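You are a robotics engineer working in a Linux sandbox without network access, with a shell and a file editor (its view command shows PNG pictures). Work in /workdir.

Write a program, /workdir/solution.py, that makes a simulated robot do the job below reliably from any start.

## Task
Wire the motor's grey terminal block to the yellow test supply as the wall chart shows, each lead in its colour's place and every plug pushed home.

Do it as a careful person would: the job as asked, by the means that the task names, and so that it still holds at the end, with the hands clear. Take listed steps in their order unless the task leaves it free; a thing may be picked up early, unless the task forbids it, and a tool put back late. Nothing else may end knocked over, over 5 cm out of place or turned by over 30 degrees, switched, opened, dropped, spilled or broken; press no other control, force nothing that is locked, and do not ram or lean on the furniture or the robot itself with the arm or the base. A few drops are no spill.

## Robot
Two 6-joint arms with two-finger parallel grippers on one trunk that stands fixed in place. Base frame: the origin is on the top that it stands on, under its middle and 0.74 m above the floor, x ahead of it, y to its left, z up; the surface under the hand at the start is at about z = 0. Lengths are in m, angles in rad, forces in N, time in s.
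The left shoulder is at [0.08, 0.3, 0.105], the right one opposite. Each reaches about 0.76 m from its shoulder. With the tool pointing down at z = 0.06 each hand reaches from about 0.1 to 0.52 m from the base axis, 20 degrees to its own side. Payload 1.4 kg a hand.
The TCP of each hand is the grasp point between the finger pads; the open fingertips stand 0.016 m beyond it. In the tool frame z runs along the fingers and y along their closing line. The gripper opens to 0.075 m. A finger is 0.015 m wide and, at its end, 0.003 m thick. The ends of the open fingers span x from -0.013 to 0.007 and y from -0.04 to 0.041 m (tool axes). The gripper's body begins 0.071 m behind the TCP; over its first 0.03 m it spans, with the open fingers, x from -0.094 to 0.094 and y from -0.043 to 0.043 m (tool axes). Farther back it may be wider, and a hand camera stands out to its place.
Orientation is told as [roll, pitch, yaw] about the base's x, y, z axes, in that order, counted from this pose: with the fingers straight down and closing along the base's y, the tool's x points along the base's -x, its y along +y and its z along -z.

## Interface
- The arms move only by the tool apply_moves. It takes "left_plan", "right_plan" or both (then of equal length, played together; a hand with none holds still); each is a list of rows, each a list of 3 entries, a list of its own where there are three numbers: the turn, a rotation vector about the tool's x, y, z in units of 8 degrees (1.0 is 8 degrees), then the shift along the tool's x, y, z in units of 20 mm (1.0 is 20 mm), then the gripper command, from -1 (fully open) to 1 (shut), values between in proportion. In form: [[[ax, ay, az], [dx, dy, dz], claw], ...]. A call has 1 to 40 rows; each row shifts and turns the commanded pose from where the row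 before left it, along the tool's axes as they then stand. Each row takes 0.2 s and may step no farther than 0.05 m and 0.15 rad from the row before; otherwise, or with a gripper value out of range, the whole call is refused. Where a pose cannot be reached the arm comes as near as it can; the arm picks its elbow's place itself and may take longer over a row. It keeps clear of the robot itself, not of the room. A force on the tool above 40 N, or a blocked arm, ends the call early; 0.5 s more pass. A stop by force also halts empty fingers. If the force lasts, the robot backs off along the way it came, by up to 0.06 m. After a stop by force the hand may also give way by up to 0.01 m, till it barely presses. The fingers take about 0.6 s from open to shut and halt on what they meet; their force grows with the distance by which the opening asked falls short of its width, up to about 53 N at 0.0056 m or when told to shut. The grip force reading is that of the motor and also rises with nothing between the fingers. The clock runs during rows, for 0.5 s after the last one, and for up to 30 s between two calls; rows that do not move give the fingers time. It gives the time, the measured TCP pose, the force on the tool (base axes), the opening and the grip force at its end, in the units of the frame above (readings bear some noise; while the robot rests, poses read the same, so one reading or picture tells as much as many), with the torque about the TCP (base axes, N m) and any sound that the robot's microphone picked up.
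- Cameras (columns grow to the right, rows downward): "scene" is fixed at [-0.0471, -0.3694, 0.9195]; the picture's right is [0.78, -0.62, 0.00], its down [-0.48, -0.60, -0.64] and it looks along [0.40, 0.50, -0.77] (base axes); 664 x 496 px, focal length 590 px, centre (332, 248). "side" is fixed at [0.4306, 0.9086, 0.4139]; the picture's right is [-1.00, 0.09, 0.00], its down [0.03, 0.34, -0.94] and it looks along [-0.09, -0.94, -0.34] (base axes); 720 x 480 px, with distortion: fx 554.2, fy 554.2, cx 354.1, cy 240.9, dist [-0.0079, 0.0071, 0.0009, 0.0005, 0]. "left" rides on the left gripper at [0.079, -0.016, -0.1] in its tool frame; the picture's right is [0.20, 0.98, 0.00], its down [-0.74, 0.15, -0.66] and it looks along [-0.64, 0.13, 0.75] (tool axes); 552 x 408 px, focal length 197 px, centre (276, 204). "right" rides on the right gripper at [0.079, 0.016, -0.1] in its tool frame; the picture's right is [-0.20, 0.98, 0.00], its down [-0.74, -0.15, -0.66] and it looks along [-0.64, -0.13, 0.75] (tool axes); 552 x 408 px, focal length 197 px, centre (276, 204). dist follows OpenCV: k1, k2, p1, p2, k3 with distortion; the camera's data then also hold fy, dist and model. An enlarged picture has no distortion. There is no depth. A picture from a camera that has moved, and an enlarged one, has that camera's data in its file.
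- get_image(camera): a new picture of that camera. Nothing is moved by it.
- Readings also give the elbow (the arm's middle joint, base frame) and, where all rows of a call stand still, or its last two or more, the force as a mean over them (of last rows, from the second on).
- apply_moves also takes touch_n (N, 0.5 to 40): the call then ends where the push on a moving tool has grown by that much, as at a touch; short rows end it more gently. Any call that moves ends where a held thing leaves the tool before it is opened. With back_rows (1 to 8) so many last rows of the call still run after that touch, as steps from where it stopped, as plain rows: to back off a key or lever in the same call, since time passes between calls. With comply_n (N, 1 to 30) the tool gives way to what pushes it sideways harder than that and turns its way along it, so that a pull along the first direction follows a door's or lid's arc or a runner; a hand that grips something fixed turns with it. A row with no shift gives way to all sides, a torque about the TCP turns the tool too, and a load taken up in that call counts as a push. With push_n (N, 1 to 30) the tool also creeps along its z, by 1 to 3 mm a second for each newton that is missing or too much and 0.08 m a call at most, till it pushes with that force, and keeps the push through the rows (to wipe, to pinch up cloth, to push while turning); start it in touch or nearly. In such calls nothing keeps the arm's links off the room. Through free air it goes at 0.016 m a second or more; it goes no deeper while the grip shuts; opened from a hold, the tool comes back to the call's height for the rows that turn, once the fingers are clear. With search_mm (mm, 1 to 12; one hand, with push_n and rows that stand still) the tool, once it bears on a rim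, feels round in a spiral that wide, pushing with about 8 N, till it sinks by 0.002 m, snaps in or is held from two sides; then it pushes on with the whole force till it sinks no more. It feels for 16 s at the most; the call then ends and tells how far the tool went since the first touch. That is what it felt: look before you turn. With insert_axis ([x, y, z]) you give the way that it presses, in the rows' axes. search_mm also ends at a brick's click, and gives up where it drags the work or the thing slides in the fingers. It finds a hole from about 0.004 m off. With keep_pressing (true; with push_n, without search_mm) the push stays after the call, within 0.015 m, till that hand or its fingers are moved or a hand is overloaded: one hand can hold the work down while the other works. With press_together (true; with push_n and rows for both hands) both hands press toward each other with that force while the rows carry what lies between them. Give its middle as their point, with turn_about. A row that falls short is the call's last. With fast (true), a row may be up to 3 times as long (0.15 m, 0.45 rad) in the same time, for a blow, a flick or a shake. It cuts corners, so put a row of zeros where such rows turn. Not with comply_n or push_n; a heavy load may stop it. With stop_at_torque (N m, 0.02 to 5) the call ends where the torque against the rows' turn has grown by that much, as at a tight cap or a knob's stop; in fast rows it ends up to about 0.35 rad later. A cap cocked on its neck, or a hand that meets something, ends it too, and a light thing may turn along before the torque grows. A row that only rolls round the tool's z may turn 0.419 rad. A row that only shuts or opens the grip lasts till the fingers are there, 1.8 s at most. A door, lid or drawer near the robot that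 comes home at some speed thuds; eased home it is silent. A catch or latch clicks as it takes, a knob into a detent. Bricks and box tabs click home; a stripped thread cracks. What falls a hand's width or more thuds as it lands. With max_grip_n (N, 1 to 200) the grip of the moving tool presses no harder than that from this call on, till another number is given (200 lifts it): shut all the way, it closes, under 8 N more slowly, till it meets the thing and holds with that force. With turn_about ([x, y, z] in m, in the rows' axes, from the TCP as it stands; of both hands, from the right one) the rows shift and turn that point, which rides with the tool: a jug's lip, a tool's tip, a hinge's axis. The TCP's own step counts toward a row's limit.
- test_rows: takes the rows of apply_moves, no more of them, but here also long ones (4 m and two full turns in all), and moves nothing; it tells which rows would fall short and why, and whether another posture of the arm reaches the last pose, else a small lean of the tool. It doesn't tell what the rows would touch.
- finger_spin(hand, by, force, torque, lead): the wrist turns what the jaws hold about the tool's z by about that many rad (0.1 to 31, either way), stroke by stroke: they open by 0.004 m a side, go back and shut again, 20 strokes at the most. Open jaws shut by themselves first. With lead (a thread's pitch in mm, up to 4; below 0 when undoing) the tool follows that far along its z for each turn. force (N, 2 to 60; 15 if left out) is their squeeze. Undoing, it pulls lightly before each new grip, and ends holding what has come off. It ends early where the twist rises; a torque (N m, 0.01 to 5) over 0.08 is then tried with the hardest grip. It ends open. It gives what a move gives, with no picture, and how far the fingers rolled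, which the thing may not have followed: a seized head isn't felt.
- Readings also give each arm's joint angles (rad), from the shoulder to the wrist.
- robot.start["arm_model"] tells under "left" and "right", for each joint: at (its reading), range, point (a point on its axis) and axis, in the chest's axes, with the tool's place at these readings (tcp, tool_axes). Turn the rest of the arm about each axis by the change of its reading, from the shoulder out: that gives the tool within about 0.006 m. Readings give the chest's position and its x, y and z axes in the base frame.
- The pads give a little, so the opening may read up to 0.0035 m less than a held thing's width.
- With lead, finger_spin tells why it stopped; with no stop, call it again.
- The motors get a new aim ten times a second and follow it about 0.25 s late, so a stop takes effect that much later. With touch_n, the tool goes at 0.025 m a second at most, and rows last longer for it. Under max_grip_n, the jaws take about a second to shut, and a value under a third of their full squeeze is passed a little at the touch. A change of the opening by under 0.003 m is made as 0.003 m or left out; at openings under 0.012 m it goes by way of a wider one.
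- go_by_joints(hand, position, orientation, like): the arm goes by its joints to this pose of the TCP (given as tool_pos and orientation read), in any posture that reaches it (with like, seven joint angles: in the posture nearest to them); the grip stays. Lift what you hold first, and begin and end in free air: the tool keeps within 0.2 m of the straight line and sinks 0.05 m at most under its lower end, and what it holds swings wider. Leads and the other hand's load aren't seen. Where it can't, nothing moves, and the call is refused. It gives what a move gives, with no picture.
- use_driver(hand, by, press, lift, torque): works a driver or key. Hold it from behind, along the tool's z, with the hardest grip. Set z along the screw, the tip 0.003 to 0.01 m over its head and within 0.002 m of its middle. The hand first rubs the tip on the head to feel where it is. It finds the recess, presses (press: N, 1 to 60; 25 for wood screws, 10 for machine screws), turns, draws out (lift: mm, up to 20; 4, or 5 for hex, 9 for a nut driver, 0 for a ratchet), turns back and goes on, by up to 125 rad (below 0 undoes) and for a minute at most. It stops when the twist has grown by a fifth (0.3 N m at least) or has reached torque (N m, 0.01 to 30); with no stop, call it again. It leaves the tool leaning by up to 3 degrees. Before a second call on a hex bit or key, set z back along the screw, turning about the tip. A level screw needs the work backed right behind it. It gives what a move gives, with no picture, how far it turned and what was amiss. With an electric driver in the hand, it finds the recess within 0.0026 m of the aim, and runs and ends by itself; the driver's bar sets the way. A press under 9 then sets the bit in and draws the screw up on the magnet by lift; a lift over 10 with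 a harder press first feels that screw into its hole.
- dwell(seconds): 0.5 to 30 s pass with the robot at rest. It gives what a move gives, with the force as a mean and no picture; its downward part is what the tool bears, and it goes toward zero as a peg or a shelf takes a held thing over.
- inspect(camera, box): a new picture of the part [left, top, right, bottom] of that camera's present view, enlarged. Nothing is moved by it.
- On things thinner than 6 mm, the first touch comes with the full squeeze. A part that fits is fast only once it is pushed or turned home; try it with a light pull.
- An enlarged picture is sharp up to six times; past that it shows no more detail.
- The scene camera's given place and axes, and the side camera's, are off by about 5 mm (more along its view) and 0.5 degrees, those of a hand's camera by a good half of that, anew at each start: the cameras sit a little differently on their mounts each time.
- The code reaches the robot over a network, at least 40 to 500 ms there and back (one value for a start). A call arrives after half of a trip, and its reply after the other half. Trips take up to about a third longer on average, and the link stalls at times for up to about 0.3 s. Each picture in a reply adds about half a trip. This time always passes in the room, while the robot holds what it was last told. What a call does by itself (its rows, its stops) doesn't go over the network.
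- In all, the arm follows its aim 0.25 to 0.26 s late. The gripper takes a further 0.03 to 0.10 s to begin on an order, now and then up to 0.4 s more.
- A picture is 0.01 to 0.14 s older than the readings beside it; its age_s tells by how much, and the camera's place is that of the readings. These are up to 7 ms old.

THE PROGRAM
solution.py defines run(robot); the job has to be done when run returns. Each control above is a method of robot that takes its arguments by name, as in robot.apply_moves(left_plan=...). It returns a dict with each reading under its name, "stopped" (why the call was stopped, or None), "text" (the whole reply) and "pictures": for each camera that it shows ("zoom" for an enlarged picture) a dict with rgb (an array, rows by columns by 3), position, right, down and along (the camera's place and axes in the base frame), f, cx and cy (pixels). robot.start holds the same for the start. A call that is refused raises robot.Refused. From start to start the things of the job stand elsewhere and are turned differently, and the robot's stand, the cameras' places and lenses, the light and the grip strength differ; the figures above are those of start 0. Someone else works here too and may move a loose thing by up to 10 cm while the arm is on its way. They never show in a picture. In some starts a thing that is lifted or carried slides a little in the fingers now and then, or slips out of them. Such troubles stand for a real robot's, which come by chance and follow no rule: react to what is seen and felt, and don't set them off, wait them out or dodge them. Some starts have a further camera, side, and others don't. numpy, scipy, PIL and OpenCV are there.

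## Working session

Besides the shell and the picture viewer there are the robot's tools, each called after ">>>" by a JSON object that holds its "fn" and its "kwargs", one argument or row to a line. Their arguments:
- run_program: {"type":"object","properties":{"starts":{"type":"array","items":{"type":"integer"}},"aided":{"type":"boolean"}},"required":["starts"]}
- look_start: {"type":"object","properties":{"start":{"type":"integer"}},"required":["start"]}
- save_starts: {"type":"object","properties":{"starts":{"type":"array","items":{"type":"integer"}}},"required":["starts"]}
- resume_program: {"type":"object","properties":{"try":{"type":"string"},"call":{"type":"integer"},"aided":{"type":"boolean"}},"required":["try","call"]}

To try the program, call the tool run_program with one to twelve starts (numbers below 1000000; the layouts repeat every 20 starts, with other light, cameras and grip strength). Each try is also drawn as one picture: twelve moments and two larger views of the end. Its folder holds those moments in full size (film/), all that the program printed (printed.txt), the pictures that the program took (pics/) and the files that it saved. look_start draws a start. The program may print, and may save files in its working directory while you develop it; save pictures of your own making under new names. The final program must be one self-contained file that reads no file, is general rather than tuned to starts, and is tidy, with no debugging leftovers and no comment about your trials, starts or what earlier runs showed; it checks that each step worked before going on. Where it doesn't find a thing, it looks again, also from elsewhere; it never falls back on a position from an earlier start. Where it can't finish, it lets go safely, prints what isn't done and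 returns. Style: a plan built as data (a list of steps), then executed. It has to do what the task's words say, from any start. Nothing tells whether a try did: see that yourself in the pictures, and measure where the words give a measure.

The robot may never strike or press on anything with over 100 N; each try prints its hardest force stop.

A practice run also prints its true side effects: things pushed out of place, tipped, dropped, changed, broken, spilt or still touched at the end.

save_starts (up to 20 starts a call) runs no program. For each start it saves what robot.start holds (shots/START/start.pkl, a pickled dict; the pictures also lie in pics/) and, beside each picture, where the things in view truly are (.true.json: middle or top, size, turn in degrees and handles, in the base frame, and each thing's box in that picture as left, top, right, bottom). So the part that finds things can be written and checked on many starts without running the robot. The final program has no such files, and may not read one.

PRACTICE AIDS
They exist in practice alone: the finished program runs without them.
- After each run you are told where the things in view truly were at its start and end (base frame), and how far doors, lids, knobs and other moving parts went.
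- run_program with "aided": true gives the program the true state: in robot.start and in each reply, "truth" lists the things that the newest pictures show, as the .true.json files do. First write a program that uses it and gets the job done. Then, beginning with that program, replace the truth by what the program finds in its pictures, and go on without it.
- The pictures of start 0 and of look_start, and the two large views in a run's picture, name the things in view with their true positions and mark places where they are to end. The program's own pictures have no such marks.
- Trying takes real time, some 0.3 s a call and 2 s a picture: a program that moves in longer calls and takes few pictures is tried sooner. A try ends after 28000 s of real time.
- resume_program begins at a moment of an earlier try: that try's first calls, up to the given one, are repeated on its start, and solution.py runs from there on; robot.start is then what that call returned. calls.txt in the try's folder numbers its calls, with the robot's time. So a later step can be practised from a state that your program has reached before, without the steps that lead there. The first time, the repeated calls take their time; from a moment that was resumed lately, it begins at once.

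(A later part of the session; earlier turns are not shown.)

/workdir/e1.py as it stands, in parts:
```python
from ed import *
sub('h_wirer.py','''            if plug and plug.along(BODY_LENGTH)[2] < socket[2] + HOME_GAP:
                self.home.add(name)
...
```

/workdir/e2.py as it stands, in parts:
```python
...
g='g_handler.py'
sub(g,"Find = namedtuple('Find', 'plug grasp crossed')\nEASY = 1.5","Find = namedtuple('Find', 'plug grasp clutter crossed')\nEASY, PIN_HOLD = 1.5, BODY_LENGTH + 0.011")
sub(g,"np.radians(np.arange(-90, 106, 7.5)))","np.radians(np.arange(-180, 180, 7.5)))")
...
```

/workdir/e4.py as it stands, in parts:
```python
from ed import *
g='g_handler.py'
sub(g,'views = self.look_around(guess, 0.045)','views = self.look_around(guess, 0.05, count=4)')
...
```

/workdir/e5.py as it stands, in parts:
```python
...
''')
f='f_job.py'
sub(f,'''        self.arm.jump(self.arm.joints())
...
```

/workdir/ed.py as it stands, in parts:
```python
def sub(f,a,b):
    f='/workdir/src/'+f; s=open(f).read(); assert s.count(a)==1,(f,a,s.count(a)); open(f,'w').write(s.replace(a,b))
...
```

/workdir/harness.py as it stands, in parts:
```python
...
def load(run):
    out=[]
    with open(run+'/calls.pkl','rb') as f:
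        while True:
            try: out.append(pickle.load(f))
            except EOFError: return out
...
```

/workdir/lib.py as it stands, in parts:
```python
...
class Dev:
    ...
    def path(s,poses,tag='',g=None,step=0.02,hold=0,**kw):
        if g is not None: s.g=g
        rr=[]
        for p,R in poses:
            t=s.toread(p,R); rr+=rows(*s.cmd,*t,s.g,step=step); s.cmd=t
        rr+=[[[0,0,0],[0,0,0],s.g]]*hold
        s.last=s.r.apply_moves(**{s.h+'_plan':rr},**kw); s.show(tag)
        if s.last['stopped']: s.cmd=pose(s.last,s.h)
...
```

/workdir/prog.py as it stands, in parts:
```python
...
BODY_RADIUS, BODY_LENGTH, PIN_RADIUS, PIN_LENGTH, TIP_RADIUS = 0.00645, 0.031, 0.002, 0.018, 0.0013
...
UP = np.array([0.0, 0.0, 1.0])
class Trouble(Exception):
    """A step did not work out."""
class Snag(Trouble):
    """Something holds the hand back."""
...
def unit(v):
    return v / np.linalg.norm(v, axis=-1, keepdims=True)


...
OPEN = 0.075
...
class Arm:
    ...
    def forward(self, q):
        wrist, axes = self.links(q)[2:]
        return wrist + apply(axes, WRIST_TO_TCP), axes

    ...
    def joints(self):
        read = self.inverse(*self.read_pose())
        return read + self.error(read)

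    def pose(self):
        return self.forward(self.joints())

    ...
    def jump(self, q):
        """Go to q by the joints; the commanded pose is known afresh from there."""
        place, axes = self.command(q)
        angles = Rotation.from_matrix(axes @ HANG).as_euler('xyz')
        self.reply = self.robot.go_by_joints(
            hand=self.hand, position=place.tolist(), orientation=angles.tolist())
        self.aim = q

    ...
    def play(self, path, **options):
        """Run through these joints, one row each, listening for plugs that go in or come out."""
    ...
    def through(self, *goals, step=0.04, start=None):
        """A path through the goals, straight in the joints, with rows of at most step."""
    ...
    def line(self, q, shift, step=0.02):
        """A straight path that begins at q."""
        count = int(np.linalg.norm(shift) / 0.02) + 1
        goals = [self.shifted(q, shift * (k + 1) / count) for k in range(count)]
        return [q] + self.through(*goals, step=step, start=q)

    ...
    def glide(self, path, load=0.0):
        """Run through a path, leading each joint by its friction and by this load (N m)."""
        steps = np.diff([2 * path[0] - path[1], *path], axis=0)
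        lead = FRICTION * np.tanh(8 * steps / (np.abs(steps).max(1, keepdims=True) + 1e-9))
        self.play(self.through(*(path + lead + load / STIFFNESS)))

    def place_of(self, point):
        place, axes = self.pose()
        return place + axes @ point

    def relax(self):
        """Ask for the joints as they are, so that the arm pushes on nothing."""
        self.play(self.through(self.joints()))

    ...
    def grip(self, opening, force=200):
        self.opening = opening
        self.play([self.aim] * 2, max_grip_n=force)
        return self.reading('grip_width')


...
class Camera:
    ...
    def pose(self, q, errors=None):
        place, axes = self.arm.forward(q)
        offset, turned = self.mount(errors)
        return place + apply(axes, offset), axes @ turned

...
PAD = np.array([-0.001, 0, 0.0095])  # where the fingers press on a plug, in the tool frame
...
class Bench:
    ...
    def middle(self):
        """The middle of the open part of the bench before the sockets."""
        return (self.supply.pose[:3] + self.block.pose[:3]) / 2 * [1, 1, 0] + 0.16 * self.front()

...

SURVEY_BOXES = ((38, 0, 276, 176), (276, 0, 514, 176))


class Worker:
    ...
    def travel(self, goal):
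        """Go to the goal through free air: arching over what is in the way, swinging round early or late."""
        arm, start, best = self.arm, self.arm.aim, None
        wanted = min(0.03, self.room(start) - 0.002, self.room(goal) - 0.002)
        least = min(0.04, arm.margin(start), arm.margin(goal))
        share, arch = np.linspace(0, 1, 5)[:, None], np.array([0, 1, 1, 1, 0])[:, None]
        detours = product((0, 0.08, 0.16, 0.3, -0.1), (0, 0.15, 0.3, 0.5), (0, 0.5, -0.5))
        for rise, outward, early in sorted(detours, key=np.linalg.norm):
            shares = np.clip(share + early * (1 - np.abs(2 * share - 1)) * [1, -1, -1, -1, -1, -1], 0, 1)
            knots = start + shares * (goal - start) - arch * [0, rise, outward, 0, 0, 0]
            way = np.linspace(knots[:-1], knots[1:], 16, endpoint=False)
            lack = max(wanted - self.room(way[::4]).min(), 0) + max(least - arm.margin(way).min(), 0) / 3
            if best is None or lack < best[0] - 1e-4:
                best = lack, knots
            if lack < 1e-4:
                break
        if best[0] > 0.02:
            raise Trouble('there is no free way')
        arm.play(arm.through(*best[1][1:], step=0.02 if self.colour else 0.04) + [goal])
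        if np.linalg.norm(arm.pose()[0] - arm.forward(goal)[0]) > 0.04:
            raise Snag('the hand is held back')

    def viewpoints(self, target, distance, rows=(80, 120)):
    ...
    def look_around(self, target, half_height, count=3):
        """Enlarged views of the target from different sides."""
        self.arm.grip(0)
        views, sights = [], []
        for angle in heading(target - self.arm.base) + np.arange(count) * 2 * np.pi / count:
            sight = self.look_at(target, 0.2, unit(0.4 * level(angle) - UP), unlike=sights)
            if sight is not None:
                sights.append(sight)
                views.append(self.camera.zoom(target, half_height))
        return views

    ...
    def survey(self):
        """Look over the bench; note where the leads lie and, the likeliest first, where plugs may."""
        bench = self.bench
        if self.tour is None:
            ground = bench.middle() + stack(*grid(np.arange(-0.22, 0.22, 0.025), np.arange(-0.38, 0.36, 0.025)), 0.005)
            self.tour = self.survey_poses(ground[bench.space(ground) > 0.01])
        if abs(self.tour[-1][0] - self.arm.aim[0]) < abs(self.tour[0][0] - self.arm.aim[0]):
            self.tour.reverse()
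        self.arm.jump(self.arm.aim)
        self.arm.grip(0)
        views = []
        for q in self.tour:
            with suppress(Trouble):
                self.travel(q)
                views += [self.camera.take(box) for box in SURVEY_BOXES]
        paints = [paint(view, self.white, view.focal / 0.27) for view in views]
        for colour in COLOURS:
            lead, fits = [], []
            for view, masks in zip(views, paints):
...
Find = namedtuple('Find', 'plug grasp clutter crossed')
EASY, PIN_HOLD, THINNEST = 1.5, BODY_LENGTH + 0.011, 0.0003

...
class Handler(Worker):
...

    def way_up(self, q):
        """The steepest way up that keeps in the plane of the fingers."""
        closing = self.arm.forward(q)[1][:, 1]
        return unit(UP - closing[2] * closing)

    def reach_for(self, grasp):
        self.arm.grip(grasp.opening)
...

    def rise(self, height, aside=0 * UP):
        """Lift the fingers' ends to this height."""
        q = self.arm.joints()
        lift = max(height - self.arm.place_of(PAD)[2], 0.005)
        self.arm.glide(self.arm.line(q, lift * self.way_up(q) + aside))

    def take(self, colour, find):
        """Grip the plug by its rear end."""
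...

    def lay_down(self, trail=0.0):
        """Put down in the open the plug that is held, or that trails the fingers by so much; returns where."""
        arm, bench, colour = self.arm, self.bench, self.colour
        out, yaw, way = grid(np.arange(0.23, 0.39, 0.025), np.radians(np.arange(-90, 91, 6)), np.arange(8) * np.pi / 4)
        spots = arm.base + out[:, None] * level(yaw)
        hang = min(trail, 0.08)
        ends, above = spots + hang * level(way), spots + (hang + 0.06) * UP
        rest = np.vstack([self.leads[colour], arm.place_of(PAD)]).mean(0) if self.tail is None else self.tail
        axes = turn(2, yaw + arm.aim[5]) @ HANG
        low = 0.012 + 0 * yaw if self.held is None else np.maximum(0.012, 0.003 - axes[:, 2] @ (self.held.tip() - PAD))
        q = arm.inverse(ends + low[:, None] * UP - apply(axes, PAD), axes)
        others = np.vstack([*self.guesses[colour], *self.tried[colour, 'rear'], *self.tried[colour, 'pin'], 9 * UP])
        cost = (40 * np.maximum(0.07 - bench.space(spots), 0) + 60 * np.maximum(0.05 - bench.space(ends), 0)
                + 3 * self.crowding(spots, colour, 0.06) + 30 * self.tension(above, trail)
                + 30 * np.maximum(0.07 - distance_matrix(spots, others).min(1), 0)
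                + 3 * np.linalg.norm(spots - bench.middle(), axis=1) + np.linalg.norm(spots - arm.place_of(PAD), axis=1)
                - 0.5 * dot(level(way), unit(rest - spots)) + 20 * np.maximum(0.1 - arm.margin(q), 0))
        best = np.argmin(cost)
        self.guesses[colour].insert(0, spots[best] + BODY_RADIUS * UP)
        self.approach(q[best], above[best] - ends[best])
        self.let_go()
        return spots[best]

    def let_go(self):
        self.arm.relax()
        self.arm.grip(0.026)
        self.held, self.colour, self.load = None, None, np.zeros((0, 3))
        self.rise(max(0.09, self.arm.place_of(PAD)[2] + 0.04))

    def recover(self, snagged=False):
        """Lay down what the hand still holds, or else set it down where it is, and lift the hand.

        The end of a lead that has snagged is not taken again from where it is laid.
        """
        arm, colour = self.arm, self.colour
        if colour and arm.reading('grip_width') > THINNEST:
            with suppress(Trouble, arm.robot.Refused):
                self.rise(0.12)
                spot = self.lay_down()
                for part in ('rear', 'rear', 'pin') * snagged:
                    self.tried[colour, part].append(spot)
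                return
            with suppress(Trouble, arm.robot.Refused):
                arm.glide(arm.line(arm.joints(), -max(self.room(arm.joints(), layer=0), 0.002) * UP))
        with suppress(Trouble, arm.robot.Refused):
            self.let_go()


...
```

```bash
cd /workdir; cat > t27.py <<'E'
import harness, numpy as np, sys
from scipy.spatial.transform import Rotation as R
HANG=np.diag([-1.,1,-1]); out=[]
for s in range(52,62):
    c=harness.load('runs/031_start%d'%s); P=A=None
    for n,(name,kw,r) in enumerate(c):
        if name=='go_by_joints' and kw['hand']=='left':
            P=np.array(kw['position']); A=R.from_euler('xyz',kw['orientation']).as_matrix()@HANG
        elif name=='apply_moves' and P is not None:
            P0=P.copy()
            for t,d,g in kw['left_plan']:
                P=P+A@np.array(d)*0.02; A=A@R.from_rotvec(np.array(t)*np.radians(8)).as_matrix()
            w=r['left_grip_width']; lag=np.linalg.norm(P-r['left_tool_pos'])
            if w>0.0003 and w<0.0145 and np.linalg.norm(P-P0)>0.05 and P[2]>0.05:
                out.append((lag,s,n,w,np.linalg.norm(r['left_ft_force']),r['stopped']))
out.sort(key=lambda o:-o[0]); L=np.array([o[0] for o in out]); print(len(L),np.percentile(L,[50,90,99]))
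for o in out[:20]: print(o)
E
python3 t27.py
```

```text
542 [0.0049 0.0085 0.0712]
(np.float64(0.25376800232985397), 52, 452, 0.0112, np.float64(1.61245154965971), 'stopped in row 19 (left hand): the force on the tool passed its limit at 41 N (the readings are from after the stop); the commanded pose is now the measured one')
(np.float64(0.22076765613876326), 52, 1170, 0.0012, np.float64(6.51766829472013), 'stopped in row 11 (left hand): the force on the tool passed its limit at 47 N (the readings are from after the stop); the commanded pose is now the measured one')
(np.float64(0.1258204807776335), 52, 1189, 0.0008, np.float64(5.988321968631946), 'stopped in row 17 (left hand): the arm was blocked; the commanded pose is now the measured one')
(np.float64(0.10248314979786888), 52, 1172, 0.0012, np.float64(23.89016534057477), None)
(np.float64(0.08307687226146662), 57, 1162, 0.0123, np.float64(16.987642567466505), None)
(np.float64(0.07747692475880878), 52, 1173, 0.0012, np.float64(15.682474294574819), None)
(np.float64(0.06222420528153204), 58, 239, 0.0035, np.float64(20.703864373589777), None)
(np.float64(0.045857971073439426), 58, 240, 0.0029, np.float64(14.467204291085407), None)
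(np.float64(0.035323113044486855), 57, 1158, 0.0115, np.float64(11.03675676999362), None)
(np.float64(0.03394736113621807), 60, 1776, 0.0112, np.float64(6.04648658313239), None)
(np.float64(0.0337271840055783), 52, 1174, 0.0012, np.float64(6.929646455628165), None)
(np.float64(0.0323528777684582), 52, 1691, 0.0116, np.float64(9.366963221877196), None)
(np.float64(0.032272998900588955), 58, 944, 0.0115, np.float64(4.129164564412516), None)
(np.float64(0.0319999818910635), 59, 1756, 0.0112, np.float64(5.873670062235365), None)
(np.float64(0.028826887283282927), 59, 1117, 0.0029, np.float64(6.917369442208504), None)
(np.float64(0.027746681550961272), 60, 643, 0.0024, np.float64(10.587256490706174), None)
(np.float64(0.027584792789270538), 61, 1237, 0.0114, np.float64(4.972926703662543), None)
(np.float64(0.027443599656060556), 58, 237, 0.0032, np.float64(8.972736483370054), None)
(np.float64(0.025112212706566488), 54, 1008, 0.0117, np.float64(6.96419413859206), None)
(np.float64(0.01710882338237824), 58, 242, 0.001, np.float64(0.8306623862918076), 'stopped in row 4 (left hand): the held thing left the tool; the commanded pose is now the measured one')
```

```bash
cd /workdir; for p in "57 1158" "60 1776" "52 1691" "58 944" "59 1756" "59 1117" "60 643" "61 1237" "54 1008"; do set -- $p; echo "== $p"; awk -v n=$2 '{m=$1; sub(/\[/,"",m); if (m+0>=n-8 && m+0<=n+5) print}' runs/031_start$1/dev.txt | cut -c1-130 | tail -7; done
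```

```text
== 57 1158
[1152 t1768 p332]    trim () -> True at [-0.6  0.1  3.5]
[1154 t1771 p332]   close_on ([ 0.0662 -0.1779  2.4795  0.5666 -0.2198  0.9095]) -> 0.0119 
[1156 t1774 p332]  > turn_upright (FR)
[1157 t1774 p333]   fit_held ((V332) (.) .) -> (Held(a-33.4 rear[1.5 0.6 3. ] tip[-25.3   6.1  43.6]) 0.5004) 
[1157 t1774 p333]   > pivot (0.6283)
[1157 t1774 p333]    plan_pivot at [ 0.3  -0.08] in [-0. -1.]
[1160 t1783 p333]    loosen () -> None 10.3
== 60 1776
[1776 t2424 p613]     press (6) -> False tip [ -0.5   0.8 -18.8] F [-1.6, 2.2, 5.4]
[1777 t2426 p613]     press (0) -> False tip [  0.2   0.4 -15.3] F [0.9, -0.6, 1.0]
[1778 t2428 p613]     press (-3) -> False tip [  0.6  -0.1 -14.4] F [-2.0, 2.4, -3.6]
[1779 t2429 p613]     press (0) -> False tip [  0.2   0.1 -15.4] F [-2.1, 3.2, -1.7]
[1780 t2430 p613]    peck  -> (True [ 0.     -0.0006 -0.014 ]) 
[1780 t2430 p613]   seek  -> True 
[1780 t2430 p613] DONE FR
== 52 1691
[1691 t2736 p541]     press (6) -> False tip [ -0.9   1.3 -20.7] F [1.1, 0.2, 9.3]
[1692 t2738 p541]     press (0) -> False tip [ -0.4   0.5 -18.9] F [1.6, -0.2, 0.4]
[1693 t2739 p541]     press (-3) -> False tip [  0.3   0.5 -18.2] F [-1.0, 1.4, -1.7]
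[1694 t2741 p541]     press (0) -> False tip [ -0.2   0.7 -19.2] F [-1.2, 2.1, -1.3]
[1695 t2742 p541]    peck  -> (True [-0.0013  0.0002 -0.0176]) 
[1695 t2742 p541]   seek  -> True 
[1695 t2742 p541] DONE FR
== 58 944
[944 t1353 p281]     press (6) -> False tip [ -1.3  -0.6 -19.4] F [-2.4, -2.0, 2.7]
[945 t1355 p281]     press (0) -> False tip [ -0.5  -0.3 -18.2] F [-1.5, -1.3, -2.8]
[946 t1357 p281]     press (-3) -> False tip [  0.3  -0.3 -17.3] F [0.7, 0.0, -4.8]
[947 t1358 p281]     press (0) -> False tip [  0.4  -1.4 -18.1] F [-1.2, -1.1, -2.2]
[948 t1359 p281]    peck  -> (True [ 0.0006 -0.0017 -0.0165]) 
[948 t1359 p281]   seek  -> True 
[948 t1359 p281] DONE L
== 59 1756
[1756 t2989 p465]     press (6) -> False tip [ -2.    2.1 -22.4] F [-2.5, 1.1, 5.2]
[1757 t2991 p465]     press (0) -> False tip [ -1.2   1.6 -20.8] F [-2.0, 1.9, -1.8]
[1758 t2993 p465]     press (-3) -> False tip [ -1.1   1.3 -20. ] F [-2.8, 2.1, -5.5]
[1759 t2995 p465]     press (0) -> False tip [ -1.1   1.8 -20.7] F [-2.7, 2.6, -1.6]
[1760 t2996 p465]    peck  -> (True [-0.0006  0.0018 -0.0173]) 
[1760 t2996 p465]   seek  -> True 
[1760 t2996 p465] DONE FR
== 59 1117
[1110 t1868 p300]    trim () -> False at [-7.6 -2.8 22.7]
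[1113 t1872 p300]    trim () -> True at [-3.6 -1.7  9.9]
[1115 t1877 p300]   close_on ([-0.9962  0.6026  1.5056  0.9783  0.3449 -0.1618]) -> 0.0029 
[1116 t1879 p300]   > lay_down (0.03)
[1121 t1891 p300]   lay_down  -> [0.2787 0.2289 0.    ] 
[1121 t1891 p300] > wire (brown F1)
[1121 t1891 p300]  > examine (brown [0.2787 0.2289 0.0064])
== 60 643
[636 t898 p255]    trim () -> False at [-0.3  0.7 25.8]
[639 t901 p255]    trim () -> True at [-0.4  0.2  6.2]
[641 t904 p255]   close_on ([-0.7006 -0.0038  2.1614  0.984   0.     -1.1467]) -> 0.0024 
[642 t906 p255]   > lay_down (0.21)
[647 t916 p255]   lay_down  -> [0.1739 0.0442 0.    ] 
[647 t916 p255] > wire (green E)
[647 t916 p255]  > examine (green [ 0.1769 -0.073   0.0086])
== 61 1237
[1237 t1769 p362]     press (6) -> False tip [ -1.5   2.8 -19.8] F [-3.0, 2.2, 3.3]
[1238 t1771 p362]     press (0) -> False tip [ -1.1   1.9 -18.2] F [-1.0, 1.6, -0.9]
[1239 t1772 p362]     press (-3) -> False tip [ -0.9   1.1 -15.5] F [-2.1, 2.1, -1.9]
[1240 t1774 p362]     press (0) -> False tip [ -1.    1.8 -15.4] F [-1.2, 1.7, -1.9]
[1241 t1775 p362]    peck  -> (True [-0.0004  0.0016 -0.0126]) 
[1241 t1775 p362]   seek  -> True 
[1241 t1775 p362] DONE FR
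== 54 1008
[1002 t1547 p295]    trim () -> True at [-0.8  0.4  4.9]
[1004 t1550 p295]   close_on ([-0.6711  0.1767  2.0794  0.8856  0.     -0.7535]) -> 0.012 
[1006 t1554 p295]  > turn_upright (B2)
[1007 t1554 p296]   fit_held ((V295) (.) .) -> (Held(a89.4 rear[-8.2  0.1 10.4] tip[40.8  0.9 10.9]) 0.6117) 
[1007 t1554 p296]   > pivot (0.4887)
[1007 t1554 p296]    plan_pivot at [0.32 0.35] in [-0. -1.]
[1010 t1563 p296]    loosen () -> None 9.2
```

```bash
cd /workdir; cat > e7.py <<'E'
from ed import *
sub('f_job.py','''        """Go to the goal through free air: arching over what is in the way, swinging round early or late."""
''','''        """Go to the goal through free air: arching over what is in the way, swinging round early or late.

        With a lead in the hand it goes by short stages; if it is held back, it returns the way it came.
        """
''')
sub('f_job.py','''        arm.play(arm.through(*best[1][1:], step=0.02 if self.colour else 0.04) + [goal])
        if np.linalg.norm(arm.pose()[0] - arm.forward(goal)[0]) > 0.04:
            raise Snag('the hand is held back')
''','''        path = arm.through(*best[1][1:], step=0.02 if self.colour else 0.04) + [goal]
        stage = 4 if self.colour else len(path)
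        for end in range(stage, len(path) + stage, stage):
            arm.play(path[end - stage:end])
            if np.linalg.norm(arm.pose()[0] - arm.forward(arm.aim)[0]) > 0.04:
                arm.play(path[:end][::-1] + [start])
                raise Snag('the hand is held back')

    def way_up(self, q):
        """The steepest way up that keeps in the plane of the fingers."""
        closing = self.arm.forward(q)[1][:, 1]
        return unit(UP - closing[2] * closing)

    def rise(self, height, aside=0 * UP):
        """Lift the fingers' ends to this height."""
        q = self.arm.joints()
        lift = max(height - self.arm.place_of(PAD)[2], 0.005)
        self.arm.glide(self.arm.line(q, lift * self.way_up(q) + aside))

    def shut_empty(self):
        """Shut the fingers to narrow the hand, rising clear of a cord that arches up between them."""
        for _ in range(3):
            if self.arm.grip(0) < THINNEST:
                return
            self.arm.grip(OPEN)
            self.rise(self.arm.place_of(PAD)[2] + 0.06)
        raise Trouble('something stays between the fingers')
''')
sub('f_job.py','''SURVEY_BOXES = ((38, 0, 276, 176), (276, 0, 514, 176))
''','''SURVEY_BOXES = ((38, 0, 276, 176), (276, 0, 514, 176))
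THINNEST = 0.0003  # the least opening that tells of something between the fingers
''')
sub('f_job.py','''        self.arm.grip(0)
        views, sights = [], []
''','''        self.shut_empty()
        views, sights = [], []
''')
sub('f_job.py','''        self.arm.jump(self.arm.aim)
        self.arm.grip(0)
''','''        self.arm.jump(self.arm.aim)
        self.shut_empty()
''')
sub('h_wirer.py','''        views, sights = [], []
        self.arm.grip(0)
''','''        views, sights = [], []
        self.shut_empty()
''')
sub('g_handler.py','EASY, PIN_HOLD, THINNEST = 1.5, BODY_LENGTH + 0.011, 0.0003','EASY, PIN_HOLD = 1.5, BODY_LENGTH + 0.011')
sub('g_handler.py','''    def way_up(self, q):
        """The steepest way up that keeps in the plane of the fingers."""
        closing = self.arm.forward(q)[1][:, 1]
        return unit(UP - closing[2] * closing)

''','')
sub('g_handler.py','''    def rise(self, height, aside=0 * UP):
        """Lift the fingers' ends to this height."""
        q = self.arm.joints()
        lift = max(height - self.arm.place_of(PAD)[2], 0.005)
        self.arm.glide(self.arm.line(q, lift * self.way_up(q) + aside))

''','')
sub('g_handler.py','''    def lay_down(self, trail=0.0):
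        """Put down in the open the plug that is held, or that trails the fingers by so much; returns where."""
''','''    def lay_down(self, trail=0.0, nearby=False):
        """Put down in the open the plug that is held, or that trails the fingers by so much; returns where."""
''')
sub('g_handler.py','''                + 3 * np.linalg.norm(spots - bench.middle(), axis=1) + np.linalg.norm(spots - arm.place_of(PAD), axis=1)
''','''                + 3 * np.linalg.norm(spots - bench.middle(), axis=1)
                + (20 if nearby else 1) * np.linalg.norm(spots - arm.place_of(PAD), axis=1)
''')
sub('g_handler.py','''        self.let_go()
        return spots[best]

    def let_go(self):
        self.arm.relax()
        self.arm.grip(0.026)
        self.held, self.colour, self.load = None, None, np.zeros((0, 3))
        self.rise(max(0.09, self.arm.place_of(PAD)[2] + 0.04))
''','''        self.let_go()
        if trail:
            arm.grip(OPEN)
            self.rise(0.16)
        return spots[best]

    def let_go(self):
        self.arm.relax()
        self.arm.grip(0.026)
        self.held, self.colour, self.load = None, None, np.zeros((0, 3))
        self.rise(max(0.09, self.arm.place_of(PAD)[2] + 0.04))
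''')
sub('g_handler.py','spot = self.lay_down()','spot = self.lay_down(nearby=snagged)')
E
python3 e7.py; bash mk.sh; cat mk.sh; grep -n "def grip" -A6 prog.py; grep -n "max_grip_n" prog.py
```

```text
cd /workdir; cat src/[a-y]_*.py > prog.py; cat prog.py src/${1:-z_dev}.py > solution.py
350:    def grip(self, opening, force=200):
351-        self.opening = opening
352-        self.play([self.aim] * 2, max_grip_n=force)
353-        return self.reading('grip_width')
354-
355-
356-# ---------------------------------------------------------------------------- pictures
352:        self.play([self.aim] * 2, max_grip_n=force)
```

```bash
cd /workdir; cat src/c_view.py src/d_plug.py src/e_bench.py
```

```text
# ---------------------------------------------------------------------------- pictures

WIDTH, HEIGHT = 552, 408
WIDE_BOX, HAND_BOX, HELD_BOX = (138, 20, 414, 224), (198, 120, 368, 246), (220, 124, 339, 212)
FINGERTIPS = np.array([[0.007, -0.039, 0.014], [0.007, 0.039, 0.014]])


class View:
    """A picture and the place and axes (right, down, along) of its camera."""

    def __init__(self, picture):
        self.rgb, self.focal = picture['rgb'], picture['f']
        self.centre = np.array([picture['cx'], picture['cy']]) - 0.5
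        self.place = np.array(picture['position'])
        self.axes = stack(picture['right'], picture['down'], picture['along'])
        self.read = None

    def moved(self, place, axes):
        view = copy(self)
        view.place, view.axes = place, axes
        return view

    def project(self, points):
        local = (points - self.place) @ self.axes
        return self.centre + self.focal * local[..., :2] / np.maximum(local[..., 2:], 1e-3)

    def slopes(self, pixels):
        return (pixels - self.centre) / self.focal

    def rays(self, pixels):
        slopes = self.slopes(pixels)
        return unit(stack(slopes[..., 0], slopes[..., 1], 1.0) @ self.axes.T)

    def at_height(self, pixels, height):
        rays = self.rays(pixels)
        return self.place + rays * (height - self.place[2]) / np.minimum(rays[..., 2:], -1e-3)

    def scale(self, point):
        """Pixels to the metre at this point."""
        return self.focal / ((point - self.place) @ self.axes[:, 2])


def sample(image, pixels, outside=0.0):
    """The image's values at pixels of any shape."""
    flat = np.asarray(pixels, np.float32).reshape(-1, 2)
    padded = np.pad(flat, ((0, 1024 - len(flat) % 1024), (0, 0))).reshape(-1, 1024, 2)
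    values = cv2.remap(image, padded, None, cv2.INTER_LINEAR, borderValue=(outside,) * 4)
    return values.reshape(-1, *image.shape[2:])[:len(flat)].reshape(pixels.shape[:-1] + image.shape[2:])


def blur(image, sigma):
    return cv2.GaussianBlur(image.astype(np.float32), (0, 0), sigma)


class Camera:
    """The camera on a hand."""

    def __init__(self, arm):
        self.arm = arm
        self.whole = View(arm.reply['pictures'][arm.hand])
        place, axes = arm.read_pose()
        self.nominal = (self.whole.place - place) @ axes, axes.T @ self.whole.axes
        self.errors = np.zeros(6)

    def mount(self, errors=None):
        """The camera's place and axes in the tool frame."""
        errors = self.errors if errors is None else errors
        return self.nominal[0] + errors[:3], self.nominal[1] @ from_vector(errors[3:])

    def pose(self, q, errors=None):
        place, axes = self.arm.forward(q)
        offset, turned = self.mount(errors)
        return place + apply(axes, offset), axes @ turned

    def take(self, box):
        view = View(self.arm.robot.inspect(camera=self.arm.hand, box=[int(v) for v in box])['pictures']['zoom'])
        axes = view.axes @ self.nominal[1].T
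        view.read = self.arm.inverse(view.place - axes @ self.nominal[0], axes)
        return self.placed(view)

    def placed(self, view):
        """The view with its camera where the calibration puts it."""
        return view.moved(*self.pose(view.read + self.arm.error(view.read)))

    def zoom(self, point, half_height):
        """An enlarged picture around a point."""
        self.whole.place, self.whole.axes = self.pose(self.arm.joints())
        half = np.clip(half_height * self.whole.scale(point), HEIGHT / 12, HEIGHT / 2)
        half = np.array([half * WIDTH / HEIGHT, half])
        middle = np.clip(self.whole.project(point), half, np.array([WIDTH, HEIGHT]) - half)
        return self.take(np.round(np.r_[middle - half, middle + half]))


def dark_spots(view, height, radius):
    """The middles of the dark round spots of about this radius on a level surface."""
    grey = blur(view.rgb[..., :2].mean(2), 0.6)
    size = int(4 * radius * view.focal / (view.place[2] - height)) | 1
    ground = cv2.morphologyEx(grey, cv2.MORPH_CLOSE, np.ones((size, size), np.uint8))
    spots = []
    for limit in (0.55, 0.7, 0.85):
        for outline in cv2.findContours(np.uint8(grey < limit * ground), cv2.RETR_LIST, cv2.CHAIN_APPROX_NONE)[0]:
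            if len(outline) < 14:
                continue
            points = view.at_height(outline[:, 0].astype(float), height)
            weights = np.linalg.lstsq(stack(2 * points[:, 0], 2 * points[:, 1], 1.0),
                                      dot(points[:, :2], points[:, :2]), rcond=None)[0]
            middle = np.r_[weights[:2], height]
            radii = np.linalg.norm(points - middle, axis=1)
            if not 0.7 < radii.mean() / radius < 1.3 or radii.std() > 0.04 * radius + 0.35 / view.scale(middle):
                continue
            circle = radii.mean() * level(np.linspace(0, 2 * np.pi, 24, endpoint=False))
            hole, dark, around = (sample(grey, view.project(middle + k * circle)) for k in (0.1, 0.7, 1.4))
            if np.percentile(around, 20) > 1.2 * max(np.percentile(dark, 80), 1.1 * hole.mean()) and all(
                    np.linalg.norm(middle - spot) > radius for spot in spots):
                spots.append(middle)
    return np.array(spots).reshape(-1, 3)


def fingertips(views):
    """The picture slopes of the two open fingertips, which alone stay dark in all views."""
    grey = blur(np.percentile([view.rgb.mean(2) for view in views], 85, axis=0), 0.7)
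    tips = []
    for left, right in ((0, WIDTH // 2), (WIDTH // 2, WIDTH)):
        part = grey[HEIGHT // 2:, left:right]
        limit = (np.percentile(part, 2) + np.median(part)) / 2
        count, labels, stats, _ = cv2.connectedComponentsWithStats(np.uint8(part < limit))
        if count < 2:
            raise Trouble('the fingertips are not seen')
        rows, columns = np.nonzero(labels == 1 + np.argmax(stats[1:, cv2.CC_STAT_AREA]))
        tips.append([left + columns[rows <= rows.min() + 2].mean(), HEIGHT // 2 + rows.min() - 0.5])
    return views[0].slopes(np.array(tips))


# ---------------------------------------------------------------------------- colours and plugs

COLOURS = ('brown', 'blue', 'black', 'green')
PAD = np.array([-0.001, 0, 0.0095])  # where the fingers press on a plug, in the tool frame
HOLD = 0.005  # how far that is from the plug's rear


def tints(rgb):
    """The logarithms of green over red, of green over blue, and of the brightness."""
    red, green, blue = np.log(np.moveaxis(blur(rgb, 0.8), -1, 0) + 6)
    return stack(green - red, green - blue, (red + green + blue) / 3)


def ramp(value, low, high):
    return np.clip((value - low) / (high - low), 0, 1).astype(np.float32)


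def paint(view, white, scale):
    """For each colour of lead, and for wood, how surely each pixel shows it (0 to 1)."""
    a, b, light = np.moveaxis(tints(view.rgb) - np.r_[white, 0].astype(np.float32), -1, 0)
    size = int(0.024 * scale) | 1
    dark = cv2.morphologyEx(light, cv2.MORPH_CLOSE, np.ones((size, size), np.uint8)) - light
    return {
        'brown': np.minimum(ramp(-a - 0.5 * b, 0.07, 0.16), ramp(-a, 0.1, 0.28)),
        'blue': ramp(-b, 0.08, 0.42),
        'green': np.minimum(ramp(a, 0.25, 0.55), ramp(b, 0.1, 0.3)),
        'black': np.minimum(ramp(dark - 2.5 * (a + b), -0.1, 0.4) * ramp(dark, 0.15, 0.4),
                            ramp(np.hypot(a, b), 0.28, 0.16)),
        'wood': np.min([ramp(-a - 0.5 * b, 0.16, 0.09), ramp(b, 0.15, 0.27), ramp(b, 0.95, 0.8),
                        ramp(a, 0.02, -0.06)], 0)}


class Plug:
    """One pose of a plug, or many: the middle of its body, and the ways to its pin and to its cord."""

    def __init__(self, middle, axis, boss):
        self.middle, self.axis, self.boss = middle, axis, boss

    @classmethod
    def at(cls, x):
        """From a place, a heading, a dip and a roll."""
        axes = turn(2, x[..., 3]) @ turn(1, x[..., 4]) @ turn(0, x[..., 5])
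        return cls(x[..., :3], axes[..., 0], axes[..., 1])

    def along(self, distance):
        """The point on the axis so far from the rear."""
        return self.middle + (distance - BODY_LENGTH / 2) * self.axis

    def tip(self):
        return self.along(BODY_LENGTH + PIN_LENGTH)

    def outlet(self):
        return self.along(BOSS_FROM_REAR) + BOSS_REACH * self.boss

    def covers(self, view, points):
        """Which of the points the view shows on the plug or at its edge."""
        body = self.along(np.linspace(0.003, BODY_LENGTH - 0.003, 9)[:, None])
        spots = np.vstack([body, self.outlet() - np.outer((0, 0.004, 0.008), self.boss)])
        radii = np.r_[[BODY_RADIUS + 0.003] * 9, [BOSS_RADIUS + 0.0025] * 3]
        gaps = np.cross(unit(points - view.place)[:, None], spots - view.place)
        return (np.linalg.norm(gaps, axis=2) < radii).any(1)


def flanks(eye, start, end, radius, count=6):
    """Points on a cylinder's two straight edges as the eye sees them, and the outward ways there."""
    side = unit(np.cross(end - start, start - eye))[..., None, :]
    line = start[..., None, :] + np.linspace(0, 1, count)[:, None] * (end - start)[..., None, :]
    ways = side * np.repeat([1, -1], count)[:, None]
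    return np.concatenate([line, line], -2) + radius * ways, ways


def cap(eye, middle, outward, radius, count=5, width=0.8):
    """Points on the outline of a cylinder's end as the eye sees it, and the outward ways there."""
    sight = unit(middle - eye)
    slant = dot(sight, outward)[..., None]
    side = unit(np.cross(outward, sight))
    near, ahead = np.sign(slant) * np.cross(outward, side), unit(outward - slant * sight)
    across = np.linspace(-width, width, count)[:, None]
    bulge = np.sqrt(1 - across ** 2)
    points = middle[..., None, :] + radius * (across * side[..., None, :] + bulge * near[..., None, :])
    return points, unit(across * (np.abs(slant) * side)[..., None, :] + bulge * ahead[..., None, :])


def contrast(view, image, edge, step):
    """The image's values just inside an edge less those just outside."""
    points, ways = edge
    inner, outer = (sample(image, view.project(points + shift * ways), np.nan) for shift in (-step, step))
    return np.nan_to_num(inner - outer)


def body_score(view, mask, plug):
    rear, front = plug.along(0), plug.along(BODY_LENGTH)
    edges = (flanks(view.place, plug.along(0.002), plug.along(BODY_LENGTH - 0.002), BODY_RADIUS),
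             cap(view.place, rear, -plug.axis, BODY_RADIUS), cap(view.place, front, plug.axis, BODY_RADIUS))
    inside = flanks(view.place, plug.along(0.004), plug.along(BODY_LENGTH - 0.004), 0.4 * BODY_RADIUS, 4)[0]
    steps = np.concatenate([contrast(view, mask, edge, 0.0016) for edge in edges], -1)
    return 0.7 * steps.mean(-1) + 0.3 * sample(mask, view.project(inside)).mean(-1)


def boss_score(view, mask, plug):
    edge = flanks(view.place, plug.outlet() - 0.006 * plug.boss, plug.outlet(), BOSS_RADIUS, 3)
    sides = contrast(view, mask, edge, 0.0016)
    return np.minimum(sides[..., :3], sides[..., 3:]).mean(-1)


def end_marks(view, plug):
    """How clearly a pin shows before the body, and how clearly ribs show on its rear."""
    image = np.log(blur(view.rgb, 0.0003 * view.scale(plug.middle)) + 15)
    side = unit(np.cross(plug.axis, plug.middle - view.place))
    offsets = np.linspace(-0.005, 0.005, 21)[:, None, None] * side
    pin = plug.along(np.linspace(BODY_LENGTH + 0.004, BODY_LENGTH + 0.015, 12)[:, None])
    across = np.median(sample(image, view.project(pin + offsets)), axis=1)
    shine = np.minimum(*(np.linalg.norm(across[5:-5] - ground, axis=1) for ground in across[[0, -1]])).max()
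    ribs = plug.along(np.linspace(0.002, 0.013, 45)[:, None]) + BODY_RADIUS * np.cross(side, plug.axis)
    along = sample(image, view.project(ribs + 0.4 * offsets)).mean((0, 2))
    return shine, np.median(np.abs(along[5:-5] - (along[:-10] + along[10:]) / 2))


def fit_plug(views, masks, guess):
    """The plug that the masks show near the guess, how well it fits, and how sure its pin's end is."""
    masks = [blur(mask, 0.0007 * view.scale(guess)) for view, mask in zip(views, masks)]
    doubt = 1 if len(views) == 1 else 0.25

    def body(x):
        plug = Plug.at(x)
        low = x[..., 2] - BODY_LENGTH / 2 * np.abs(np.sin(x[..., 4])) - BODY_RADIUS * np.abs(np.cos(x[..., 4]))
        unlikely = (40 * np.maximum(-0.002 - low, 0) + doubt * 8 * np.clip(low - 0.003, 0, 0.01)
                    + doubt * 0.2 * np.minimum(np.abs(plug.axis[..., 2]), 0.5))
        return np.mean([body_score(view, mask, plug) for view, mask in zip(views, masks)], 0) - unlikely

    x, y, z = grid(*[np.arange(-0.03, 0.0301, 0.003)] * 2, np.arange(BODY_RADIUS, max(0.066, guess[2] + 0.02), 0.005))
    places = stack(guess[0] + x, guess[1] + y, z)
    thick = np.min([sample(blur(mask, 0.004 * view.scale(guess)), view.project(places))
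                    for view, mask in zip(views, masks)], 0)
    places = places[np.argsort(2 * np.hypot(x, y) + 3 * doubt * z - thick)[:40]]
    index, angle, dip = grid(np.arange(len(places)), np.radians(np.arange(0, 180, 20)), np.radians([0, -35, 35, 75]))
    best, quality = search(body, np.c_[places[index], angle, dip, 0 * dip], [0.003, 0.003, 0.003, 0.2, 0.15, 0])
    choices = []
    for x in (best, best * [1, 1, 1, 1, -1, 1] + [0, 0, 0, np.pi, 0, 0]):
        rolled = x + np.outer(np.radians(np.arange(0, 360, 10)), np.eye(6)[5])
        plugs = Plug.at(rolled)
        bosses = np.mean([boss_score(view, mask, plugs) for view, mask in zip(views, masks)], 0)
        bosses -= plugs.outlet()[:, 2] < -0.002
        plug = Plug.at(rolled[np.argmax(bosses)])
        shine, ribs = np.mean([end_marks(view, plug) for view in views], 0)
        choices.append((bosses.max() + 0.6 * shine + 6 * ribs, plug))
    (worse, _), (better, plug) = sorted(choices, key=lambda choice: choice[0])
    return plug, quality, better - worse


def refit_plug(view, mask, plug):
    """The plug as one more view shows it, shifted and turned on the level, and how well it fits."""
    mask = blur(mask, 0.0007 * view.scale(plug.middle))

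    def moved(x):
        spin = turn(2, x[..., 2])
        return Plug(plug.middle + x * [1, 1, 0], apply(spin, plug.axis), apply(spin, plug.boss))

    def score(x):
        return body_score(view, mask, moved(x)) + 0.2 * boss_score(view, mask, moved(x))

    across = np.arange(-0.008, 0.0081, 0.002)
    best, quality = search(score, stack(*grid(across, across, 0.0)), [0.001, 0.001, 0.05])
    return moved(best), quality


def lumps(view, mask, height, least, most):
    """The places where the mask shows something whose half width lies in this range."""
    depth = cv2.distanceTransform(np.uint8(blur(mask, 1.0) > 0.45), cv2.DIST_L2, 5)
    depth = blur(depth, 1.5)
    rows, columns = np.nonzero((depth > 2) & (depth >= cv2.dilate(depth, np.ones((15, 15), np.uint8))))
    points = view.at_height(stack(columns, rows).astype(float), height)
    half = depth[rows, columns] / view.scale(points)
    return points[(half > least) & (half < most)]


def hull(views, masks, middle, reach):
    """The points in the space around the middle that the masks cover in all views."""
    across = np.arange(-reach, reach, 0.002)
    points = stack(*grid(across + middle[0], across + middle[1], np.arange(0.002, 0.07, 0.002)))
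    values = np.array([sample(blur(mask, 1.5), view.project(points)) for view, mask in zip(views, masks)])
    return points[((values > 0.7).sum(0) >= 2) & (values > 0.4).all(0)]


def held_plug(x):
    """A plug in the tool frame, from its tilt in the fingers' plane, two shifts, the hold and a skew."""
    tilt, shift, aside, hold, skew = np.moveaxis(x, -1, 0)
    axis = unit(stack(np.sin(tilt), skew, np.cos(tilt)))
    middle = PAD + stack(shift * np.cos(tilt), aside, -shift * np.sin(tilt))
    return Plug(middle + (BODY_LENGTH / 2 - hold)[..., None] * axis, axis, None)


def edge_field(view):
    """For each pixel, how clearly an edge runs there, as a vector with twice the angle of its normal."""
    down, right = np.gradient(np.log(blur(view.rgb, 0.9) + 12), axis=(0, 1))
    field = stack(dot(right, right) - dot(down, down), 2 * dot(right, down))
    strength = np.linalg.norm(field, axis=-1) ** 0.5 + 1e-6
    nearby = cv2.dilate(strength, np.ones((5, 5))) + 2 * np.median(strength)
    return field / (strength * nearby)[..., None]


def edge_match(view, field, edge):
    """How well each set of points lies on edges that run across their outward ways."""
    points, ways = edge
    pixels = view.project(points)
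    x, y = np.moveaxis(unit(view.project(points + 0.001 * ways) - pixels), -1, 0)
    return np.maximum(dot(sample(field, pixels), stack(x * x - y * y, 2 * x * y)), 0).mean(-1)


def fit_held(views, masks, tilts):
    """The plug between the fingers, near one of these tilts, and how well it fits the views (tool frame)."""
    view, eye = views[0], views[0].place
    mask, sharp = blur(np.mean(masks, 0), 2), np.mean([edge_field(one) for one in views], 0)

    def score(x, field):
        plug, odd = held_plug(x), (x[:, 1:] - [0, 0, HOLD, 0]) / [0.002, 0.001, 0.004, 0.06]
        rear, front = plug.along(0), plug.along(BODY_LENGTH)
        brow, sides = cap(eye, front, plug.axis, BODY_RADIUS, 8), flanks(eye, plug.along(0.02), front, BODY_RADIUS, 4)
        core = plug.middle[:, None] + np.linspace(-0.012, 0.012, 5)[:, None] * plug.axis[:, None]
        open_rear = dot(unit(rear - eye), plug.axis) > 0.15
        parts = [(0.16, brow), (0.14, sides), (0.14, cap(eye, rear, -plug.axis, REAR_RADIUS, 5, 0.6)),
                 (0.05 * open_rear, cap(eye, rear, plug.axis, REAR_HOLE, 4)),
                 (0.05 * open_rear, cap(eye, rear, -plug.axis, REAR_HOLE, 4)),
                 (0.14, flanks(eye, plug.along(0.039), plug.along(0.0455), PIN_RADIUS, 4)),
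                 (0.06, flanks(eye, plug.along(0.047), plug.along(0.048), 0.0016, 2)),
                 (0.1, cap(eye, plug.tip(), plug.axis, TIP_RADIUS, 3, 0.6)),
                 (-0.08, flanks(eye, plug.along(0.051), plug.along(0.052), 0.0018, 2))]
        return (sum(weight * edge_match(view, field, edge) for weight, edge in parts) - 0.004 * dot(odd, odd)
                + 0.1 * sample(mask, view.project(core)).mean(-1)
                + 0.08 * sum(contrast(view, mask, edge, 0.0012).mean(-1) for edge in (brow, sides)))

    def brow_of(x):
        plug = held_plug(x)
        return cap(eye, plug.along(BODY_LENGTH), plug.axis, BODY_RADIUS, 3)[0][:, 1]

    soft, fine = 1.6 * blur(sharp, 2), [0.015, 0.0005, 0.0003, 0.0005, 0.02]
    tilt, shift, hold = grid(tilts, np.arange(-0.003, 0.0031, 0.001), np.arange(0.001, 0.012, 0.001))
    rough = search(lambda x: score(x, soft), stack(tilt, shift, 0.0005, hold, 0.0), 2 * np.array(fine))[0]
    # The body's front edge is sure: swing the plug about it, and slide it along the line of sight.
    swing, slide = grid(np.arange(-0.3, 0.3, 0.012), np.arange(-0.08, 0.08, 0.005))
    x, brow = rough + np.outer(swing, np.eye(5)[0]), brow_of(rough[None])
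    x[:, 1:4] += apply(turn(1, -x[:, 0]), brow + slide[:, None] * (brow - eye) - brow_of(x)) * [1, 1, -1]
    best, quality = search(lambda x: score(x, sharp), search(lambda x: score(x, soft), x, fine, rounds=4)[:1], fine, rounds=10)
    return held_plug(best), quality


def fit_socket(view, guess, reach):
    """The middle of the socket's dark disc near the guess, and how clear its rim is."""
    image = np.log(blur(view.rgb[..., :2].mean(2), 0.0002 * view.scale(guess)) + 15)
    ways = level(np.linspace(0, 2 * np.pi, 48, endpoint=False))

    def score(x):
        rim = stack(x[:, 0], x[:, 1], guess[2])[:, None] + DISC_RADIUS * ways
        return np.clip(-contrast(view, image, (rim, ways), 0.0005), -0.3, 1).mean(-1)

    across = np.arange(-reach, reach, 0.0007)
    best, quality = search(score, guess[:2] + stack(*grid(across, across)), [0.0005, 0.0005], rounds=5, size=100)
    return np.r_[best, guess[2]], quality


def fit_standing(views, masks, socket):
    """The upright plug that stands over the socket, measured from the socket's disc, and how well it fits."""
    views = [view.moved(view.place + socket - fit_socket(view, socket, 0.003)[0], view.axes) for view in views]
    masks = [blur(mask, 0.0007 * view.scale(socket)) for view, mask in zip(views, masks)]
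    fields = [blur(edge_field(view), 0.8) for view in views]
    images = [np.log(blur(view.rgb.mean(2), 1) + 5) for view in views]
    ways = level(np.arange(24) * np.pi / 12)

    def score(middles):
        plug = Plug(middles, -UP + 0 * middles, None)
        rim, hole = ((plug.along(0)[:, None] + radius * ways, ways) for radius in (REAR_RADIUS, REAR_HOLE))
        return np.mean([0.4 * body_score(view, mask, plug)
                        + 0.15 * (edge_match(view, field, rim) + edge_match(view, field, hole))
                        + 0.3 * np.clip(-4 * contrast(view, image, hole, 0.0006), -1, 1).mean(-1)
                        for view, mask, field, image in zip(views, masks, fields, images)], 0)

    across, heights = np.arange(-0.004, 0.0041, 0.001), BODY_LENGTH / 2 + np.arange(-0.002, PIN_LENGTH, 0.001)
    middle, quality = search(score, socket + stack(*grid(across, across, heights)), [0.0005] * 3)
    plugs = Plug(middle, -UP, ways)
    root, outlet = plugs.outlet() - 0.007 * ways, plugs.outlet()
    bosses = np.mean([boss_score(view, mask, plugs) + 0.08 * ways @ unit(view.place - middle)
                      + 1.6 * edge_match(view, blur(field, 2), flanks(view.place, root, outlet, BOSS_RADIUS, 4))
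                      + 0.3 * sample(mask, view.project(np.linspace(root, outlet, 5))).min(0)
                      for view, mask, field in zip(views, masks, fields)], 0)
    return Plug(middle, -UP, ways[np.argmax(bosses)]), quality


# ---------------------------------------------------------------------------- the bench

class Row:
    """Evenly spaced sockets or holes, counted from the left. The pose is x, y, z and heading."""

    def __init__(self, count, pitch, top, radius):
        self.count, self.pitch, self.top, self.radius = count, pitch, top, radius
        self.pose, self.proven = None, False

    def points(self, pose=None):
        pose = self.pose if pose is None else pose
        return pose[:3] + np.outer(self.pitch * (np.arange(self.count) - (self.count - 1) / 2), level(pose[3]))

    def solid(self, length, before, behind):
        """The box around the row: so long, and reaching so far to the robot and away from it."""
        middle = self.pose[:3] + level(self.pose[3] + np.pi / 2) * (behind - before) / 2
        return Solid(middle, self.pose[3], length, before + behind, self.pose[2])


class Solid:
    """An upright box that stands on the bench."""

    def __init__(self, middle, angle, length, width, top):
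        self.middle, self.axes = np.r_[middle[:2], top / 2], turn(2, angle)
        self.half = np.array([length, width, top]) / 2

    def distance(self, points):
        beyond = np.abs((points - self.middle) @ self.axes) - self.half
        return np.linalg.norm(np.maximum(beyond, 0), axis=-1) + np.minimum(beyond.max(-1), 0)

    def hides(self, eye, points):
        """Whether the box lies between the eye and each of the points."""
        start, way = (eye - self.middle) @ self.axes, (points - eye) @ self.axes + 1e-9
        near, far = (-self.half - start) / way, (self.half - start) / way
        enter, leave = np.minimum(near, far).max(-1), np.maximum(near, far).min(-1)
        return (enter < leave) & (enter < 1) & (leave > 0)


class Bench:
    """What stands fixed around the arm."""

    def __init__(self, arm):
        self.supply = Row(3, SOCKET_PITCH, SUPPLY_TOP, DISC_RADIUS)
        self.block = Row(5, SOCKET_PITCH, BLOCK_TOP, DISC_RADIUS)
        self.racks = []
        self.plugged = {}
        self.body = [Solid(arm.base, 0, 0.08, 0.08, 0.16), Solid(np.array([-0.2, 0]), 0, 0.49, 0.09, 0.5)]
        self.other_arm = Solid(arm.base * [1, -1, 1], 0, 0.2, 0.2, 0.45)

    def rows(self):
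        return [row for row in (self.supply, self.block, *self.racks) if row.pose is not None]

    def socket(self, name):
        return np.vstack([self.supply.points(), self.block.points()])[SOCKETS.index(name)]

    def white(self, views):
        """The tint that the grey block's top has in these views."""
        top = self.block.points()[:, None] + 0.013 * level(np.arange(8) * np.pi / 4)
        values = np.concatenate([sample(tints(view.rgb), view.project(top), np.nan) for view in views]).reshape(-1, 3)
        return np.median(values[values[:, 2] < np.log(235), :2], axis=0)

    def boxes(self):
        """The idle arm, the supply, the block, the motor, the wall and the rear of the next workplace."""
        solids = [self.other_arm]
        if self.supply.pose is not None:
            solids.append(self.supply.solid(0.147, 0.045, 0.04))
        if self.block.pose is not None:
            middle, angle = self.block.pose[:3], self.block.pose[3]
            ahead = level(angle + np.pi / 2)
            solids += [self.block.solid(0.23, 0.045, 0.04),
                       Solid(middle + 0.15 * ahead, angle, 0.2, 0.16, 0.135),
                       Solid(middle + 0.37 * ahead, angle, 2.0, 0.2, 1.0),
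                       Solid(middle + 0.17 * ahead + 0.54 * level(angle), angle, 0.6, 0.2, 0.3)]
        return solids

    def solids(self):
        plugs = [Solid(self.socket(name), 0, 0.018, 0.018, self.socket(name)[2] + BODY_LENGTH)
                 for name in self.plugged]
        racks = [rack.solid(RACK_LENGTH, RACK_WIDTH / 2, RACK_WIDTH / 2) for rack in self.racks]
        return self.boxes() + racks + plugs

    def clearance(self, points):
        """The least distance of each set of points from the solids."""
        return np.min([solid.distance(points).min(-1) for solid in self.solids()], axis=0)

    def space(self, points):
        """The distance of each point from the solids and from the robot's body."""
        return np.min([solid.distance(points) for solid in self.body + self.solids()], axis=0)

    def front(self):
        """The level way from the sockets toward the robot."""
        return level(self.block.pose[3] - np.pi / 2)

    def middle(self):
        """The middle of the open part of the bench before the sockets."""
        return (self.supply.pose[:3] + self.block.pose[:3]) / 2 * [1, 1, 0] + 0.16 * self.front()

    def on_bench(self, points):
        """Which of the points lie in that open part."""
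        local = (points - self.middle()) @ turn(2, heading(self.front()))
        return (np.abs(local[..., :2]) < [0.24, 0.4]).all(-1) & np.all(
            [solid.distance(points) > 0 for solid in self.body + self.boxes()], 0)

    def hides(self, eye, points):
        return np.any([solid.hides(eye, points) for solid in self.body + self.solids()], 0)

    def shows(self, view, points):
        """Which of the points lie in the view's picture with no fixed thing before them."""
        pixels = view.project(points)
        inside = ((pixels > 0) & (pixels < np.array(view.rgb.shape[1::-1]) - 1)).all(-1)
        return inside & ~np.any([solid.hides(view.place, points) for solid in self.body + self.boxes()], 0)


def fit_rack(views, masks, guess):
    """The pose of the rack that the wood masks show near the guess, and how well it fits."""
    along, across = np.linspace(-0.06, 0.06, 7), np.array([-0.006, 0.006])
    edge = np.r_[[(x, side * RACK_WIDTH / 2, 0) for x in along for side in (-1, 1)],
                 [(side * RACK_LENGTH / 2, y, 0) for y in across for side in (-1, 1, -1, 1)]]
    ways = np.trunc(edge / [RACK_LENGTH / 2, RACK_WIDTH / 2, 1] * 1.001)

    def score(x):
        inner, outer = (stack(x[:, 0], x[:, 1], RACK_TOP)[:, None] + (edge + step * ways) @ turn(2, -x[:, 2])
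                        for step in (-0.004, 0.004))
        steps = np.array([sample(mask, view.project(inner), np.nan) - np.minimum(*(
            sample(mask, view.project(outer * [1, 1, level]), np.nan) for level in (0, 1)))
            for view, mask in zip(views, masks)])
        return (np.nansum(steps, 0) / np.maximum(np.isfinite(steps).sum(0), 1)).mean(-1)

    angle, shift = grid(np.radians(np.arange(0, 180, 6)), np.arange(-0.07, 0.071, 0.01))
    best, quality = search(score, np.c_[guess[:2] + shift[:, None] * level(angle)[:, :2], angle], [0.005, 0.005, 0.05])
    return np.r_[best[:2], RACK_TOP, best[2]], quality
```

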